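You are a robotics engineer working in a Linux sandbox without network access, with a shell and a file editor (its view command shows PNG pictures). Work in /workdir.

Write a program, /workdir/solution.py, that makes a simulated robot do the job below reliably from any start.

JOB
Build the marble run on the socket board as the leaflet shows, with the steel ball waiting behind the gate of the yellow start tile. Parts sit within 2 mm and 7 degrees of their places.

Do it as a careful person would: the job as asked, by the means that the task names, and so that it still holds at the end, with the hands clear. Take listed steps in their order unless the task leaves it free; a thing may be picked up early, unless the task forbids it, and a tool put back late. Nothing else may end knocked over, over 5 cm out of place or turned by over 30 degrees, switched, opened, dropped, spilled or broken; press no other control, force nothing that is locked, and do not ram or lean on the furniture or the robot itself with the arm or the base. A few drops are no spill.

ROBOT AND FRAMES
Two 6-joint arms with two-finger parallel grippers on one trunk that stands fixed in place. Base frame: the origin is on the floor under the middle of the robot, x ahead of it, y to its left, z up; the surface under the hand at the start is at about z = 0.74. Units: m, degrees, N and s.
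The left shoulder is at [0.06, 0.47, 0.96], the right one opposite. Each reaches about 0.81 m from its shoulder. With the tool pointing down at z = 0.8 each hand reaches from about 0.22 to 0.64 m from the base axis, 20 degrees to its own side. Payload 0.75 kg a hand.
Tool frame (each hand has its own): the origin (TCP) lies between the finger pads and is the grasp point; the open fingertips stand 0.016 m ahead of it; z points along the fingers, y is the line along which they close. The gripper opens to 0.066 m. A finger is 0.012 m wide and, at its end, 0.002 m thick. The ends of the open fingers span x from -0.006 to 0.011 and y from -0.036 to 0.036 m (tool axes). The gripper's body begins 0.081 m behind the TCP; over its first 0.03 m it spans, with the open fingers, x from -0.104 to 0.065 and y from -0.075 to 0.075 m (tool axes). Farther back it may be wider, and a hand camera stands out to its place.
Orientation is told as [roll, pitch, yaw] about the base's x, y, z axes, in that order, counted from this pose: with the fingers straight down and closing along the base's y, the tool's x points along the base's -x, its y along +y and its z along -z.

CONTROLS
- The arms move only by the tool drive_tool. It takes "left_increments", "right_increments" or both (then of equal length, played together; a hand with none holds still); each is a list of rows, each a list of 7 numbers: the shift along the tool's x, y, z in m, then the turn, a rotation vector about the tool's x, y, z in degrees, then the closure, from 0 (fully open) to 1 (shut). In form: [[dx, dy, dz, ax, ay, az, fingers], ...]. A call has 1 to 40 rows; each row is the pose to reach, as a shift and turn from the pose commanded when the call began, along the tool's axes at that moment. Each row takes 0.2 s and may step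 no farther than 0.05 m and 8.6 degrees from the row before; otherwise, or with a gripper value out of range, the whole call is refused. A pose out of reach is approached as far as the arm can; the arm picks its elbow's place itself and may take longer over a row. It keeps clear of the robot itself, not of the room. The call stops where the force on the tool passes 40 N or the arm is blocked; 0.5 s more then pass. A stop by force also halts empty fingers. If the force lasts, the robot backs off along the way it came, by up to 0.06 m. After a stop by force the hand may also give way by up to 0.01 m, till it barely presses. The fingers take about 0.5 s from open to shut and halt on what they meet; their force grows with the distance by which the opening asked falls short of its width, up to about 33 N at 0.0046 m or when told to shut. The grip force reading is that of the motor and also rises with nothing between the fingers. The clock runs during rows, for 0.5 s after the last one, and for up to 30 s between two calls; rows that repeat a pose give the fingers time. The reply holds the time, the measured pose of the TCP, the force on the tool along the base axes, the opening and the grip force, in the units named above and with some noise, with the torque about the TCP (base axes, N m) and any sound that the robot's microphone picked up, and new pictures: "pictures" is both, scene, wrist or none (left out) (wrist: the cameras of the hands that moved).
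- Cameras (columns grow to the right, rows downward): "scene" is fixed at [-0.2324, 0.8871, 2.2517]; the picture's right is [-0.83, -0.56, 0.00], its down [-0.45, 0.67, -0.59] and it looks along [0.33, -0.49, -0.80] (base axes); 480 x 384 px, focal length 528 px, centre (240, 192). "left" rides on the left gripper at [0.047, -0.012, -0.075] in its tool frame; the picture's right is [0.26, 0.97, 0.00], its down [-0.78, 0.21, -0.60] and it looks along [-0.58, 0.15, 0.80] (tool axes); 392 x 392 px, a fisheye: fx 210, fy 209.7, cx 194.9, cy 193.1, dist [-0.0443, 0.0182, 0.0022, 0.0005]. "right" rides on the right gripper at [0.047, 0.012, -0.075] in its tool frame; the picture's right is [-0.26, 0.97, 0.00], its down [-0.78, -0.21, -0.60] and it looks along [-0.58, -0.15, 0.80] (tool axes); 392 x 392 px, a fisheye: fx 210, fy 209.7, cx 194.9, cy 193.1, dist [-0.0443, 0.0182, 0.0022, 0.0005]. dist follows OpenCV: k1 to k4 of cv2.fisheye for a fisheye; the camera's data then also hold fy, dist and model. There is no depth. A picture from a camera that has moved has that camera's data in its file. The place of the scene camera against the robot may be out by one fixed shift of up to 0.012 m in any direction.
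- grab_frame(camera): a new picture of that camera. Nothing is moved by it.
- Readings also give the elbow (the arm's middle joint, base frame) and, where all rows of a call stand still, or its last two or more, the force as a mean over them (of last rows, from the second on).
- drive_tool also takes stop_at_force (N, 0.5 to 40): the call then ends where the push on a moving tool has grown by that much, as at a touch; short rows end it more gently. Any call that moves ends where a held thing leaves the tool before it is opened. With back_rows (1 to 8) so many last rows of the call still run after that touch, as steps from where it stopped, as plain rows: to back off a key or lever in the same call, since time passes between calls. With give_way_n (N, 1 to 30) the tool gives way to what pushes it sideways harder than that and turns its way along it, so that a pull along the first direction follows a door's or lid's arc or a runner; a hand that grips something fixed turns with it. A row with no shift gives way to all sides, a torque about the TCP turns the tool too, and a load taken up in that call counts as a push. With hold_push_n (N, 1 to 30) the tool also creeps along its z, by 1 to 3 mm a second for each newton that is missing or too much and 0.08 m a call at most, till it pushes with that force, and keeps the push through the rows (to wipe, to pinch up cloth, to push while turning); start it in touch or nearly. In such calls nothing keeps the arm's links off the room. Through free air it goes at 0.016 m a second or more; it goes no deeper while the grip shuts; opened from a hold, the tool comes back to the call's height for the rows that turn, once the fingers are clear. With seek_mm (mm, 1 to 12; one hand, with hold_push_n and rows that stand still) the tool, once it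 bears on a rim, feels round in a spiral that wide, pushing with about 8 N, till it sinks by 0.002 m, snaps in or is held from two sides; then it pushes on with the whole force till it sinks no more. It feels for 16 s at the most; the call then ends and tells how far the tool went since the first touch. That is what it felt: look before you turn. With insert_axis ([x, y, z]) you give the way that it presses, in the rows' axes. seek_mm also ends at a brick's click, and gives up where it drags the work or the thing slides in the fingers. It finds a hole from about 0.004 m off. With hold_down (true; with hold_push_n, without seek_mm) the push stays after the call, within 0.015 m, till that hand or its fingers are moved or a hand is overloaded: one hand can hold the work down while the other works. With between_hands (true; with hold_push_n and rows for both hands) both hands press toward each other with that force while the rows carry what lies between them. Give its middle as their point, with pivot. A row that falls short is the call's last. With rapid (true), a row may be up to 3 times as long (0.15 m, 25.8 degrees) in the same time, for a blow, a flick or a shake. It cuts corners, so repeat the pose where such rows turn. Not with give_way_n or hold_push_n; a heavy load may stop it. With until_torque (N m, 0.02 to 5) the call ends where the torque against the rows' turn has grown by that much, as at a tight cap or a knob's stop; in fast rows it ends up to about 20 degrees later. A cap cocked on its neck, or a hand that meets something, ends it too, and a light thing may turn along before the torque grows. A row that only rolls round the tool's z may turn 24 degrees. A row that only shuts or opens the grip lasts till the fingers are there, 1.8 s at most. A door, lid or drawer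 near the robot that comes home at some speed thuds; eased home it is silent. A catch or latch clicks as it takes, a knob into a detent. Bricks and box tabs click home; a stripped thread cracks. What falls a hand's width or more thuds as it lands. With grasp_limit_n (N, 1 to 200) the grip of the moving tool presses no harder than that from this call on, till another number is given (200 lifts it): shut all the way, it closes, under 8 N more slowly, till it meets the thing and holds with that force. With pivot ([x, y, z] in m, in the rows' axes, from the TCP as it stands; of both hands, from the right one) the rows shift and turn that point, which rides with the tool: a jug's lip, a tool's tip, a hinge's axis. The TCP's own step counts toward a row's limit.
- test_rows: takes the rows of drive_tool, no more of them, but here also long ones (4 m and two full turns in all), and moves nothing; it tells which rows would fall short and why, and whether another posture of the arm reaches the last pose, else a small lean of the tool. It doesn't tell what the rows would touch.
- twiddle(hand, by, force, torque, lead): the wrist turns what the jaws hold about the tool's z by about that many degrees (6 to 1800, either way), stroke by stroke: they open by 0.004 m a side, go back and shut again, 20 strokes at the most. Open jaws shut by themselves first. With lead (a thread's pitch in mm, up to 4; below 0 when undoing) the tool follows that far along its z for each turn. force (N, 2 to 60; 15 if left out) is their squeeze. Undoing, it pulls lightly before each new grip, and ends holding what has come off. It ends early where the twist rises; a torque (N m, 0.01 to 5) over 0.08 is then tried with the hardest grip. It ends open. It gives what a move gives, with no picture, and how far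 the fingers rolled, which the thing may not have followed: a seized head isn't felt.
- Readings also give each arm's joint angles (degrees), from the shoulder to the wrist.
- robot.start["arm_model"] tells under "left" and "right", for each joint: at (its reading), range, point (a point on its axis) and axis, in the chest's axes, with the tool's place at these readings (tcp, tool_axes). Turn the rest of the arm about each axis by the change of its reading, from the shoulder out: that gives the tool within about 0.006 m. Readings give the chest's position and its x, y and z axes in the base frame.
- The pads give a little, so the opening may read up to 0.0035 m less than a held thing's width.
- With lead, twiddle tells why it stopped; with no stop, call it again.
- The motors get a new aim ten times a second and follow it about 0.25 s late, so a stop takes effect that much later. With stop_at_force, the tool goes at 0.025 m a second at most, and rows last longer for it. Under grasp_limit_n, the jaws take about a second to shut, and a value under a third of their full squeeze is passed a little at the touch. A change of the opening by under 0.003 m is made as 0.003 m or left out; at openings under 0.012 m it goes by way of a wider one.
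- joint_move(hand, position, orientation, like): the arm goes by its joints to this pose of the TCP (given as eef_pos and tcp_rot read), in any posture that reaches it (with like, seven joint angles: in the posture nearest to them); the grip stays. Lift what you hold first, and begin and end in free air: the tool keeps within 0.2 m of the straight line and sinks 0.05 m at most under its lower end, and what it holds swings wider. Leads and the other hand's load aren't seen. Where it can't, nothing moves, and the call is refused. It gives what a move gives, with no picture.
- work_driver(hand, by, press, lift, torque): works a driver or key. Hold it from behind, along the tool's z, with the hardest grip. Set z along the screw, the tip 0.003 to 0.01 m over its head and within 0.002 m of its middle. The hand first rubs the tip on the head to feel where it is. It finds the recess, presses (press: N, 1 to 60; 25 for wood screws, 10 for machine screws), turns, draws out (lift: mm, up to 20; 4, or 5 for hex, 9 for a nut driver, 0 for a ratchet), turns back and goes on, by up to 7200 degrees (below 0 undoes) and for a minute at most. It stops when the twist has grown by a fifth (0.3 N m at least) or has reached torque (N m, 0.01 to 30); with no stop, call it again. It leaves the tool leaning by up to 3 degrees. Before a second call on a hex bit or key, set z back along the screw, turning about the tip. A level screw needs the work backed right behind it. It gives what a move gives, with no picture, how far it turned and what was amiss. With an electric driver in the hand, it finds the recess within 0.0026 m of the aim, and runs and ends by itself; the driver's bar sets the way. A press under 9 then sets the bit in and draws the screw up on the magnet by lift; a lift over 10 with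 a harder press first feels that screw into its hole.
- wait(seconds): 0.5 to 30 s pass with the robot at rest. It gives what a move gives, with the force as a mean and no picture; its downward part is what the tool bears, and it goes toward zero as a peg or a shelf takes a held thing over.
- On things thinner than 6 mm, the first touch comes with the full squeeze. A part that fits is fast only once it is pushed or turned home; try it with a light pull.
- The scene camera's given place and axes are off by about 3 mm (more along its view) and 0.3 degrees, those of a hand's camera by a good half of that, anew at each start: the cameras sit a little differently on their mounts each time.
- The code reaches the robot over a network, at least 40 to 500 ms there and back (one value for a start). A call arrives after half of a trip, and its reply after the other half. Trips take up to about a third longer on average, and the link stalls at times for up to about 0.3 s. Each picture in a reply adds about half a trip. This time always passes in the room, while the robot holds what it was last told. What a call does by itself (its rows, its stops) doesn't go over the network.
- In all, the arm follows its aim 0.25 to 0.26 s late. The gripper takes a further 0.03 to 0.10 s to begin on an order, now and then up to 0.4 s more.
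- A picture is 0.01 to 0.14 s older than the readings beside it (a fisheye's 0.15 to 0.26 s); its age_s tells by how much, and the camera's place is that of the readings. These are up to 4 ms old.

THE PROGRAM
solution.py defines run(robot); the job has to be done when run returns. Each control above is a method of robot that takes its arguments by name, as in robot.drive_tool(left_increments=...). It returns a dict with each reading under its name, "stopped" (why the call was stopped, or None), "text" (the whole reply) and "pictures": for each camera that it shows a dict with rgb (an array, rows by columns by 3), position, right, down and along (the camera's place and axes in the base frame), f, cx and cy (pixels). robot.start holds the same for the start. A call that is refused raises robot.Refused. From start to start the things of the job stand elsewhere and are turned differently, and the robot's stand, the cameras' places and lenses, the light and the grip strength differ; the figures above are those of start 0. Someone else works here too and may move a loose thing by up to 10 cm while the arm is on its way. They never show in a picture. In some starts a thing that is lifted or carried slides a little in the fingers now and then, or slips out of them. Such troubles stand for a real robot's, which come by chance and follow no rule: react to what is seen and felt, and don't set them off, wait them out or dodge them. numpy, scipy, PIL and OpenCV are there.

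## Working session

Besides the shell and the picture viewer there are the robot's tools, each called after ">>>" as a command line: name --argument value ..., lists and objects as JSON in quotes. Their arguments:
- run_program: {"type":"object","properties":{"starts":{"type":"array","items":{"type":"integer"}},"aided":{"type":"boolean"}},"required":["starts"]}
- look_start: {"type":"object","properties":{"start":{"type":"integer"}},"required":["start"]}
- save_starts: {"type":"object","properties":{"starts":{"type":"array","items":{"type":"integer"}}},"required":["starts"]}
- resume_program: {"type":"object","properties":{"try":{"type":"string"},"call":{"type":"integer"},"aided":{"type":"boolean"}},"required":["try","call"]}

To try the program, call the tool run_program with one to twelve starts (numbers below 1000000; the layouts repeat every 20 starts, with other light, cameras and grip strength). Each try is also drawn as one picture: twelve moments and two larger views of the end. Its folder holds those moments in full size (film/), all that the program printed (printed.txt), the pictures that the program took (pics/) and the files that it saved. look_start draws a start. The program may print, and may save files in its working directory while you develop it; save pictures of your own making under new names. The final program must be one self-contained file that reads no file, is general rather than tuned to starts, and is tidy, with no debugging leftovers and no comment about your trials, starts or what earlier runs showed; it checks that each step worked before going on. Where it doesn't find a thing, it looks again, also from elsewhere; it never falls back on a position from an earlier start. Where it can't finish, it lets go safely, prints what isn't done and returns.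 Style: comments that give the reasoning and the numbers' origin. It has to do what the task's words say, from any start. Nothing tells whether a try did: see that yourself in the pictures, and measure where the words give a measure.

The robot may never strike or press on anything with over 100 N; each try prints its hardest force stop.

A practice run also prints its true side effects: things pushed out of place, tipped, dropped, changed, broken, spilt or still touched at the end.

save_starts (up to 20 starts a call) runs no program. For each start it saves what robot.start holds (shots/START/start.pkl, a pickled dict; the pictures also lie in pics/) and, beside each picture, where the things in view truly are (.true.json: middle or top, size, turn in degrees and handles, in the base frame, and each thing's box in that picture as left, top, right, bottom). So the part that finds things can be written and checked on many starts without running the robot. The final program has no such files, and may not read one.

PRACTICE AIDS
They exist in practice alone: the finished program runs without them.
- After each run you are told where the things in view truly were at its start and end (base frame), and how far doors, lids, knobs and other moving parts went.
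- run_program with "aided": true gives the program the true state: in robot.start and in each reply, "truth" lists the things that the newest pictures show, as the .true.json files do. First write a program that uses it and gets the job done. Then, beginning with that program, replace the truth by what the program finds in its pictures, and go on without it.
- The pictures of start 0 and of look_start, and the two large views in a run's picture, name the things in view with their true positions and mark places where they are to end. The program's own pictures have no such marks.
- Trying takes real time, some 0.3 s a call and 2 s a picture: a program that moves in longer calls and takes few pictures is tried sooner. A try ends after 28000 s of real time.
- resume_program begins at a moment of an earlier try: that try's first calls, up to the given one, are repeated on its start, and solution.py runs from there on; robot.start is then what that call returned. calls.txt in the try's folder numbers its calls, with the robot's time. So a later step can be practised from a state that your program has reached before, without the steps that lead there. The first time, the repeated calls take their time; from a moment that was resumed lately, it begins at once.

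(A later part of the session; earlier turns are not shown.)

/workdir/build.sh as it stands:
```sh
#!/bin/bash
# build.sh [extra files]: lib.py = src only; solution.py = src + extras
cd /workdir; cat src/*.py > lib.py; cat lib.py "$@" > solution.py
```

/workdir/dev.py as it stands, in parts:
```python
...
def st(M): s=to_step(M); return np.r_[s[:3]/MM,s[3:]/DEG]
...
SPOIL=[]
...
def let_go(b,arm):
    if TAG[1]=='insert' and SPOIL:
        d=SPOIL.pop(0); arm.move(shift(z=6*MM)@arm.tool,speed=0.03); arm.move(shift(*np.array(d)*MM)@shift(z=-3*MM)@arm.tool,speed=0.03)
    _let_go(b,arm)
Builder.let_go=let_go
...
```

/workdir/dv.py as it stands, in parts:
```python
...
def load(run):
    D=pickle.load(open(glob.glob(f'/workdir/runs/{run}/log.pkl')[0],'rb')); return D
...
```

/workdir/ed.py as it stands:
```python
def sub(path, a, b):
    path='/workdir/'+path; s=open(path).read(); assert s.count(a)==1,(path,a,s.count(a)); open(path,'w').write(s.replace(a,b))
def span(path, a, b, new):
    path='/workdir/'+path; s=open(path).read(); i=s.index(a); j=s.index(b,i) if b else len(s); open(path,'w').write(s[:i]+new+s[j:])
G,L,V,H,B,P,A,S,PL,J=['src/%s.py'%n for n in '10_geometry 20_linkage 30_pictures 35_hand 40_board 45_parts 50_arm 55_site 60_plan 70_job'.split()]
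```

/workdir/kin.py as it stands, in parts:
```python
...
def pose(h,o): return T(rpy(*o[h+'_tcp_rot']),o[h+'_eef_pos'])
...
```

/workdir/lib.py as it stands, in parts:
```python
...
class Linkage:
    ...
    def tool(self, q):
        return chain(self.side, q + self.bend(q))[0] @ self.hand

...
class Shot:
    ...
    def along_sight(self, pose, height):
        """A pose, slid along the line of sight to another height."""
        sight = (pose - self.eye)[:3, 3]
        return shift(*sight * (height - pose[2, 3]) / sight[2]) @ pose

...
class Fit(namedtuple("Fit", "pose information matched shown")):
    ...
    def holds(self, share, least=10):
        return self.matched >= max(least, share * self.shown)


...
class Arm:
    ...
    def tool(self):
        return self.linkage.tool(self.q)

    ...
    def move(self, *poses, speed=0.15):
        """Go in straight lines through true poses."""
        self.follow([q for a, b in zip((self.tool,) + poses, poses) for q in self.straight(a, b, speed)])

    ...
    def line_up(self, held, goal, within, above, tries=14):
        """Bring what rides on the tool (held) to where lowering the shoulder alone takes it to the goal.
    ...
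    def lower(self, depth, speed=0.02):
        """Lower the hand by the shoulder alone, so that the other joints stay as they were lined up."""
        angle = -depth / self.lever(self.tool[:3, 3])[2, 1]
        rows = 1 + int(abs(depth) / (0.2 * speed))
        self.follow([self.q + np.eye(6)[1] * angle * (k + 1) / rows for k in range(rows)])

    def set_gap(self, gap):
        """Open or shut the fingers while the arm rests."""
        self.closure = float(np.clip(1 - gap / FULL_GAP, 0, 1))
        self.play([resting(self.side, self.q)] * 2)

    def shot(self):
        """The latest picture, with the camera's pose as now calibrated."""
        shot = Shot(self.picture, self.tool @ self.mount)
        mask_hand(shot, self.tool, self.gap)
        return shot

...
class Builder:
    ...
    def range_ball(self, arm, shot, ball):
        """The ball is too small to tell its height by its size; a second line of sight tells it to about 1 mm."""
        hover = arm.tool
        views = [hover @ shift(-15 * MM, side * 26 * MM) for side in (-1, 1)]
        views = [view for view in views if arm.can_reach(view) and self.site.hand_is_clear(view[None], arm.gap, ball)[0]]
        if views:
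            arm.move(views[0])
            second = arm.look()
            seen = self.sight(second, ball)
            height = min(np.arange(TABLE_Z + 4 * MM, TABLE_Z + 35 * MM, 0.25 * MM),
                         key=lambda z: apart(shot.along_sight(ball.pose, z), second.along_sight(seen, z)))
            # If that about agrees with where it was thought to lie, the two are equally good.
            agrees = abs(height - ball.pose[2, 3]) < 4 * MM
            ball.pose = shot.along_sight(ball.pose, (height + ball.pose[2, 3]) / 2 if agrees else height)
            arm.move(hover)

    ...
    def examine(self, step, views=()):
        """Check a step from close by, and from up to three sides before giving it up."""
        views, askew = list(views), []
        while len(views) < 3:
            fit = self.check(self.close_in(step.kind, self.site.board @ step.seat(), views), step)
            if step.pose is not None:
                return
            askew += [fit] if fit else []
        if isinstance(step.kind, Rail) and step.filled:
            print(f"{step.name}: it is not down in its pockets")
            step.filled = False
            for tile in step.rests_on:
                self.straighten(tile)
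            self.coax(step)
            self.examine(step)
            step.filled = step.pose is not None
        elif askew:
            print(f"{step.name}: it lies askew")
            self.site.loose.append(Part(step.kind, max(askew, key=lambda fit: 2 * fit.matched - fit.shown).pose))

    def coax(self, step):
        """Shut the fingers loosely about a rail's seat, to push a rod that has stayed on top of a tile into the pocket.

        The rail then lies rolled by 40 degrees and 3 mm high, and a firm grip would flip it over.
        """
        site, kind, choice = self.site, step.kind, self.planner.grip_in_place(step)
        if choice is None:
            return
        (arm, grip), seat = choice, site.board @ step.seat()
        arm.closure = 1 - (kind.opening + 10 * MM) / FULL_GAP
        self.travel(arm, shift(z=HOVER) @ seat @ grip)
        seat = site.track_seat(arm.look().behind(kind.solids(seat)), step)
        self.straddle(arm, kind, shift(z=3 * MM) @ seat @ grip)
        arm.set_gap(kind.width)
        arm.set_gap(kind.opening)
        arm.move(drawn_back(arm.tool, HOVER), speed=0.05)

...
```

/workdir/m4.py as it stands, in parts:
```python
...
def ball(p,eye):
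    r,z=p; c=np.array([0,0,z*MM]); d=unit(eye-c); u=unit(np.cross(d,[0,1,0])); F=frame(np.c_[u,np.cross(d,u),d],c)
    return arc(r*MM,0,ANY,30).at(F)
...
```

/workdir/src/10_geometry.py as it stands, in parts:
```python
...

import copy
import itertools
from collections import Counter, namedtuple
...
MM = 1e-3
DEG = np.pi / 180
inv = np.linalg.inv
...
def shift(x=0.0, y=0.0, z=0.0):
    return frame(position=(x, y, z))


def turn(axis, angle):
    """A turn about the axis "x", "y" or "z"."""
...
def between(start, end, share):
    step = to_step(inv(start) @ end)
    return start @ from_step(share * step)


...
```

View /workdir/v/a.png

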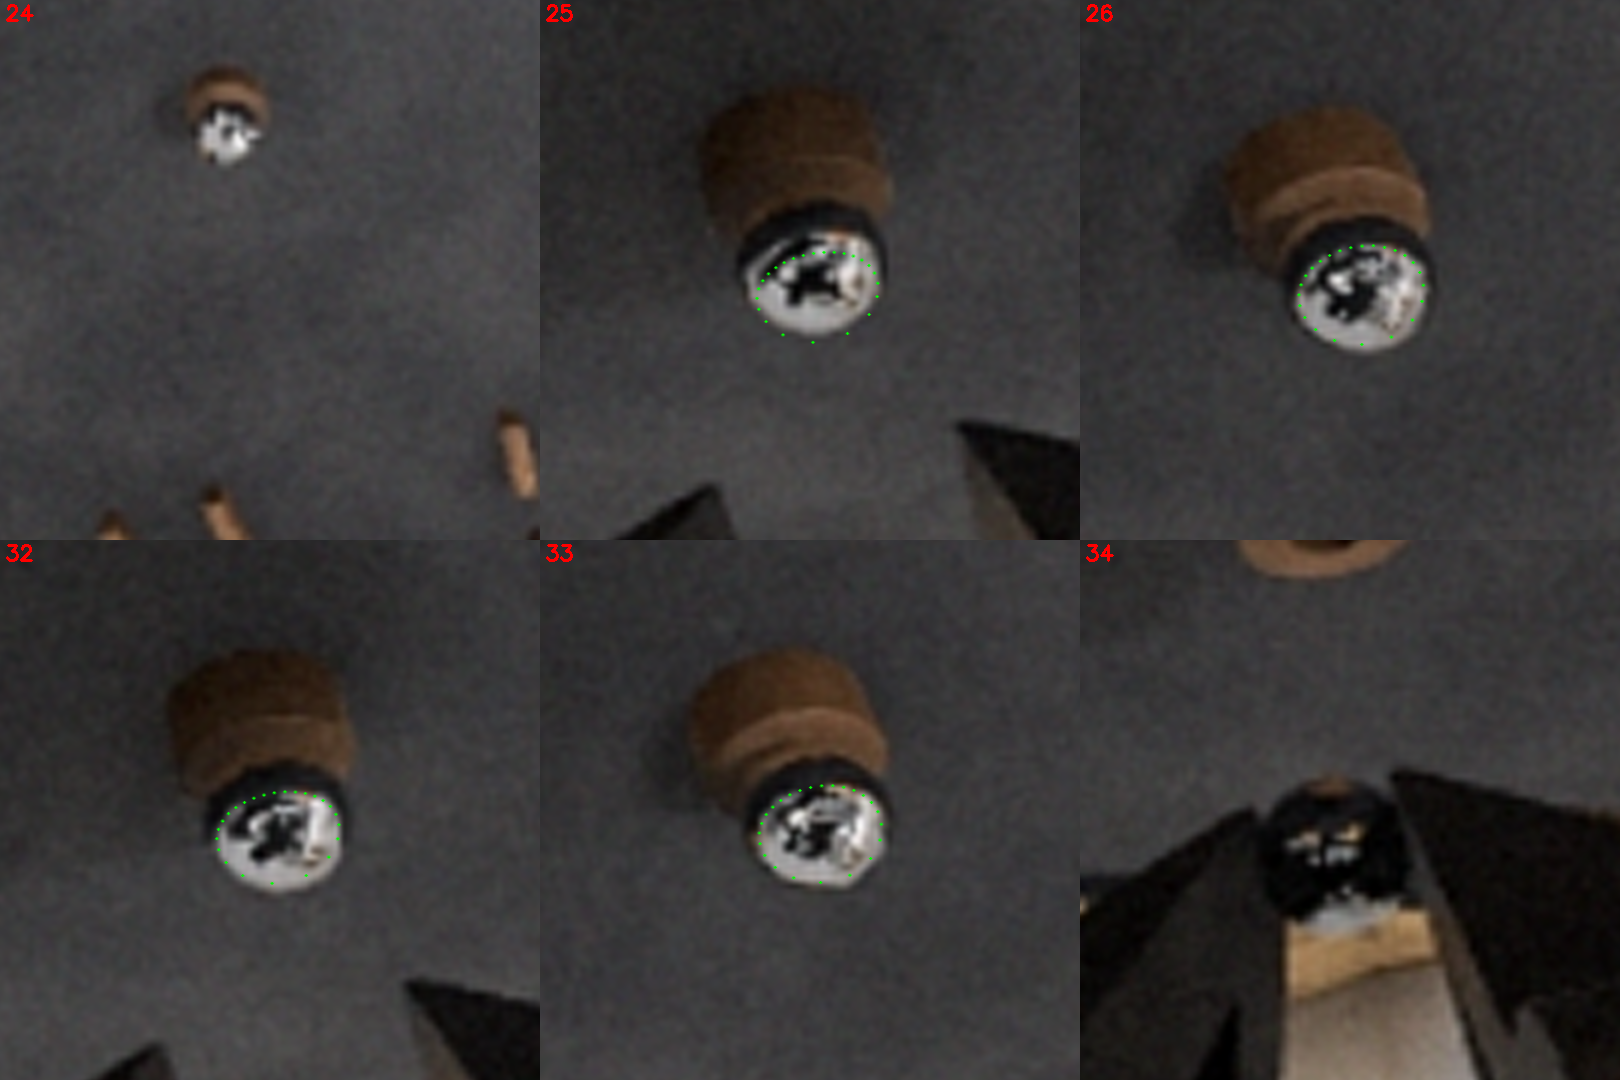

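```bash
cd /workdir && export OMP_NUM_THREADS=1 OPENBLAS_NUM_THREADS=1 && sed -n 1,30p src/10_geometry.py; python3 - <<'E'
from ed import *
sub(J,"""tells it to about 1 mm.""","""tells it to about 1.5 mm.""")
sub(J,"""            # If that about agrees with where it was thought to lie, the two are equally good.
            agrees = abs(height - ball.pose[2, 3]) < 4 * MM
            ball.pose = shot.along_sight(ball.pose, (height + ball.pose[2, 3]) / 2 if agrees else height)
""","""            # If that about agrees with where it was thought to lie, the known height of its post or socket counts double.
            if abs(height - ball.pose[2, 3]) < 5 * MM:
                height = (height + 2 * ball.pose[2, 3]) / 3
            ball.pose = between(shot.along_sight(ball.pose, height), second.along_sight(seen, height), 0.5)
""")
sub(J,"""            self.coax(step)
            self.examine(step)
""","""            # One that lies flat shows clearly, and can be picked up again.
            if not any(fit.holds(0.8) for fit in askew):
                self.coax(step)
            self.examine(step)
""")
sub(J,"""        arm.set_gap(kind.width)
""","""        # Fingers that touch and ease off again are reported as having lost their load.
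        with contextlib.suppress(Trouble):
            arm.set_gap(kind.width)
""")
sub(G,"import copy\n","import contextlib\nimport copy\n")
sub('dev.py',"""        d=SPOIL.pop(0); arm.move(shift(z=6*MM)@arm.tool,speed=0.03); arm.move(shift(*np.array(d)*MM)@shift(z=-3*MM)@arm.tool,speed=0.03)
""","""        d=SPOIL.pop(0); P=arm.tool@b.load.held; g=shift(z=1.5*MM)@P@shift(0,d[0]*MM)@turn('z',d[1]*DEG)
        arm.move(shift(z=3*MM)@arm.tool,speed=0.03); arm.move(shift(z=2*MM)@g@inv(b.load.held),speed=0.03); arm.line_up(b.load.held,g,b.load.kind.within*(3,1,1,1,1,1),2*MM)
        arm.lower((arm.tool@b.load.held-g)[2,3]); print('spoiled',d,st(inv(P)@arm.tool@b.load.held))
""")
E
python3 res.py 040_start231 'rail from tower 3'; cat >> resume.py <<'E'
ONLY[0]='rail from tower 3'
LOOPS[0]=4
SPOIL+=[(3,0),(-3,0),(2,4),(-2,4),(1.5,0)]
E
./build.sh dev.py resume.py; python3 -c "import solution"
```

```text
"""Build the marble run on the socket board, with the steel ball behind the start tile's gate.

The arms' readings are some millimetres and degrees out, and the parts fit to about
one millimetre.  So the work is steered by the hand cameras:

1. Each arm looks at the board's sockets from several postures, which tells its faults.
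2. Each part is found on its tray, looked at from close by, and taken.
3. The part in the fingers and its seat are fitted in one and the same picture, so that
   the camera's own error drops out.  The part is lined up and let go just over its seat.
4. The seat is looked at again, and only then does the step count as done.
5. After any trouble the board and the run are checked, and the loose parts sought anew.

The order is risers, tiles, rails, ball.  At the end the tiles' turn and the whole run
are checked once more.
"""

import copy
import itertools
from collections import Counter, namedtuple

import cv2
import numpy as np
from scipy.spatial.transform import Rotation

MM = 1e-3
DEG = np.pi / 180
inv = np.linalg.inv
norm = np.linalg.norm


call 393 the rail from tower 3 to 4
```

>>> resume_program --try "040_start231" --call 393

```text
start 231: the program ran to its end; ended at 1082 s after 283 calls; force stops 0; side effects: none; picture: runs/043_start231/film.png
truly, at the start (base frame, m): socket board middle [0.45, 0.004, 0.748], turned -95.0 degrees; teal riser middle [0.302, 0.359, 0.75], turned -83.0 degrees; teal riser middle [0.302, 0.271, 0.75], turned -101.0 degrees; teal riser middle [0.374, 0.359, 0.75], turned -70.0 degrees; teal riser middle [0.374, 0.271, 0.75], turned -87.0 degrees; teal riser middle [0.446, 0.359, 0.75], turned -106.0 degrees; teal riser middle [0.446, 0.271, 0.75], turned -78.0 degrees; teal riser middle [0.531, 0.373, 0.75], turned 50.0 degrees; teal riser middle [0.518, 0.271, 0.75], turned -66.0 degrees; yellow start tile middle [0.322, -0.396, 0.754], turned -12.0 degrees; white bend tile middle [0.41, -0.282, 0.751], turned 78.0 degrees; white bend tile middle [0.408, -0.393, 0.751], turned -85.0 degrees; orange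 catch tile middle [0.316, -0.288, 0.751], turned -122.0 degrees; short track rail middle [0.478, -0.28, 0.754], turned -87.0 degrees; long track rail middle [0.527, -0.329, 0.754], turned -87.0 degrees; short track rail middle [0.484, -0.384, 0.754], turned -87.0 degrees
truly, at the end (base frame, m): socket board middle [0.45, 0.004, 0.748], turned -94.0 degrees; teal riser middle [0.409, 0.158, 0.79], turned -154.0 degrees; teal riser middle [0.41, 0.158, 0.77], turned 146.0 degrees; teal riser middle [0.41, 0.157, 0.76], turned -154.0 degrees; teal riser middle [0.41, 0.158, 0.78], turned 146.0 degrees; teal riser middle [0.509, 0.089, 0.77], turned -95.0 degrees; teal riser middle [0.509, 0.089, 0.78], turned 25.0 degrees; teal riser middle [0.509, 0.09, 0.76], turned -95.0 degrees; yellow start tile middle [0.409, 0.158, 0.803], turned -34.0 degrees; white bend tile middle [0.509, 0.089, 0.79], turned 86.0 degrees; white bend tile middle [0.495, -0.09, 0.77], turned 25.0 degrees; orange catch tile middle [0.387, -0.142, 0.76], turned -156.0 degrees; short track rail middle [0.459, 0.124, 0.796], turned 145.0 degrees; long track rail middle [0.502, -0.001, 0.781], turned 86.0 degrees; short track rail middle [0.442, -0.116, 0.766], turned -153.0 degrees; steel ball middle [0.369, -0.339, 0.757], turned 93.0 degrees
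truly, parts that move: blue release key slides from 0 (shut) to 5 (open) mm: -0 at the start, -0 to -0 on the way, -0 at the end
spoiled (3, 0) [ 1.4  3.7  2.1  0.2 -0.2 -0.1]
the rail from tower 3 to 4: it is not down in its pockets
the rail from tower 3 to 4: it lies askew
spoiled (-3, 0) [ 0.4 -3.3  1.9  0.  -0.3  0.1]
the rail from tower 3 to 4: it is not down in its pockets
spoiled (2, 4) [ 0.8  1.3  2.   0.2 -0.3  4.1]
the rail from tower 3 to 4: it is not down in its pockets
the rail from tower 3 to 4: it lies askew
spoiled (-2, 4) [ 0.9 -2.5  2.9 -0.2  0.1  4. ]
the rail from tower 3 to 4: it is not down in its pockets
the rail from tower 3 to 4: it lies askew
spoiled (1.5, 0) [-0.8  0.8  3.2  0.3 -0.1  0.2]
Not done: the ball behind the gate
clock 1082 calls 676 shots 76
```

```bash
cd /workdir && export OMP_NUM_THREADS=1 OPENBLAS_NUM_THREADS=1; python3 ev.py 043_start231 '' | sed 's/B [0-9]*\/[0-9]*; //g; s/#[0-9]* trac [0-9]*\/[0-9]* \[[^]]*\]; //g; s/CHECK \(True\|False\) \[[^]]*\]/\1/g; s/#[0-9]* inse [^;]*; //g' | cut -c1-600; python3 - <<'E'
from ev import *
D=load('043_start231')
print([(e['n'],e['shot'],'%.1f'%(e['gap']*1e3)) for e in D['ev'] if e['what']=='set_gap' and e['phase']=='coax'])
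E
```

```text
== the rail from tower 3 to 4 t=584: #0 appr 67/76 [-0.5 -1.4 -0.4 0.0 -0.7 1.3]; 
  LEG R2 final c0.0 n=402; #1 pick 48/63 [0.0 0.1 -0.3 0.0 -0.1 -0.1]; gap 12.2 held[-0.0 0.1 -1.1 0.0 -0.1 -0.1]
   LU2; LU1; #4 chec 39/71 [-1.6 2.9 6.0 -10.7 12.0 -4.2]; False #5 chec 44/62 [-3.2 -0.5 2.8 5.9 0.3 5.1]; False #6 chec 38/60 [-4.8 -1.7 -2.9 -2.1 3.2 4.7]; False 
== str3 t=632: #7 stra 68/72 [0.0 0.1 0.4 -0.1 -0.1 -0.2]; 
== str4 t=642: #8 stra 76/78 [-0.1 -0.3 -0.1 -0.1 0.0 -0.4]; 
== the rail from tower 3 to 4 t=654: LU0; #10 chec 47/70 [-2.2 -1.0 4.8 -22.1 -0.7 2.5]; False #11 chec 41/61 [-2.8 0.0 1.3 -1.4 -2.2 2.9]; False #12 chec 40/60 [-2.6 -0.1 -0.8 -0.3 1.1 2.6]; False #13 appr 44/50 [-0.6 2.3 -1.6 -5.4 -1.7 0.8]; 
  LEG R32 final c0.9 n=446; LU0; #14 pick 55/63 [0.1 -0.0 -0.2 -0.2 0.1 -0.4]; gap 12.2 held[-0.2 -0.0 -0.5 -0.2 0.4 -0.4]
   LU1; LU0; #17 chec 41/69 [-1.0 -5.1 1.4 6.1 -4.5 4.1]; False #18 chec 31/68 [-0.4 1.2 0.7 -0.9 1.3 0.8]; False #19 chec 22/36 [-0.4 3.0 0.5 -0.3 1.0 -0.5]; False 
== str3 t=742: #20 stra 70/72 [-0.0 0.1 0.5 -0.0 -0.2 -0.3]; 
== str4 t=752: #21 stra 75/78 [0.0 -0.4 -0.1 -0.1 -0.0 -0.7]; 
== the rail from tower 3 to 4 t=763: #23 chec 61/65 [0.7 -0.2 0.4 0.1 1.0 -0.1]; True #24 appr 59/64 [0.4 0.0 1.1 0.0 0.3 -0.2]; 
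  LEG R9 final c0.0 n=489; #25 pick 43/63 [0.2 -0.3 -0.0 0.7 -0.0 -0.1]; gap 12.2 held[-0.8 -0.3 -0.9 0.6 0.2 -0.1]
   LU1; LU5; #28 chec 62/72 [0.3 1.0 4.9 15.3 -6.0 2.5]; False #29 chec 62/72 [-0.5 0.9 5.2 13.8 -4.5 1.9]; False #30 chec 52/68 [0.4 -0.3 0.7 -12.0 3.6 -0.1]; False 
== str3 t=818: #31 stra 67/71 [0.1 0.0 0.4 0.0 -0.1 0.0]; 
== str4 t=828: #32 stra 76/78 [0.1 -0.4 0.0 -0.2 0.1 -0.6]; 
== the rail from tower 3 to 4 t=840: #33 chec 62/72 [-0.2 0.5 3.0 1.0 -4.1 1.5]; False #34 chec 64/72 [-0.6 1.0 5.7 15.0 -4.1 1.9]; False #35 chec 65/72 [0.2 1.1 5.4 13.7 -5.3 1.9]; False #36 appr 64/69 [-2.4 0.3 0.1 0.1 -0.2 0.1]; #37 appr 60/70 [0.1 -0.2 -1.2 7.9 -0.8 0.8]; 
  LEG R18 final c0.4 n=531; #38 pick 59/67 [0.2 -0.3 -0.2 8.4 0.2 -0.4]; gap 12.2 held[-1.4 -0.3 -1.1 8.5 0.3 -0.4]
   LU1; LU0; LU2; #42 chec 56/70 [-2.4 0.7 4.5 -0.1 -1.3 2.6]; False #43 chec 60/66 [-2.9 1.8 4.8 30.8 -0.9 3.2]; False #44 chec 46/62 [-4.2 2.0 0.5 23.7 3.4 2.2]; False 
== str3 t=910: #45 stra 67/71 [-0.0 -0.0 0.5 0.0 -0.1 -0.0]; 
== str4 t=914: #46 stra 77/78 [0.1 -0.1 -0.1 -0.2 0.1 -0.1]; LU1; #47 stra 76/78 [0.2 -0.2 -0.1 -0.1 0.1 0.2]; 
== the rail from tower 3 to 4 t=937: #48 chec 57/72 [-1.4 1.8 4.0 -1.0 -3.7 4.1]; False #49 chec 63/70 [-1.8 2.3 3.7 16.6 -4.7 4.8]; False #50 chec 48/68 [-1.3 1.6 0.1 -1.5 4.2 2.1]; False #51 appr 61/64 [-0.2 -0.3 0.3 -0.1 -0.0 -0.1]; #52 appr 56/68 [0.5 0.2 -0.3 16.7 2.2 0.4]; 
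  LEG R18 final c0.4 n=580; #53 pick 54/68 [-0.3 -0.3 -0.1 13.3 2.5 0.2]; gap 11.9 held[-0.2 -0.3 -0.9 13.5 2.5 0.2]
   LU1; LU2; LU4; LU4; #58 chec 53/68 [1.1 -0.8 1.1 -1.6 1.5 0.7]; True #59 appr 57/65 [0.3 0.3 0.7 -0.1 0.4 -0.5]; 
  LEG R5 final c0.0 n=615; #60 pick 46/63 [0.1 -0.3 0.0 0.5 -0.1 0.6]; gap 12.2 held[-2.0 -0.3 -0.9 0.4 -0.1 0.6]
   LU1; LU1; #64 chec 65/68 [0.3 -0.1 0.9 1.4 0.8 -0.1]; True #65 appr 60/68 [0.2 -0.3 0.9 0.0 0.3 -0.0]; 
  LEG R7 final c0.0 n=634; LU0; #66 pick 46/63 [0.2 -0.2 -0.1 0.6 -0.1 0.1]; gap 12.2 held[-0.9 -0.2 -0.4 0.6 0.5 0.1]
   LU2; #69 chec 63/68 [-0.2 -0.2 0.7 -0.1 -0.1 -0.2]; True #70 appr 63/68 [0.1 -0.2 1.2 -0.0 0.1 0.1]; 
  LEG R7 final c0.0 n=652; #71 pick 44/62 [0.1 -0.1 0.1 0.0 0.0 0.3]; gap 12.2 held[-0.8 -0.1 0.2 -0.0 0.4 0.3]
   LU4; LU1; #75 chec 60/68 [-0.3 0.2 0.5 1.1 0.6 0.1]; True
[(435, 9, '13.0'), (436, 9, '27.0'), (483, 22, '13.0'), (484, 22, '27.0')]
```

```bash
cd /workdir && ./build.sh dev.py && cp -r src old/src_044 && python3 -c "import solution" && awk 'length>130' lib.py
```

```text
(no output)
```

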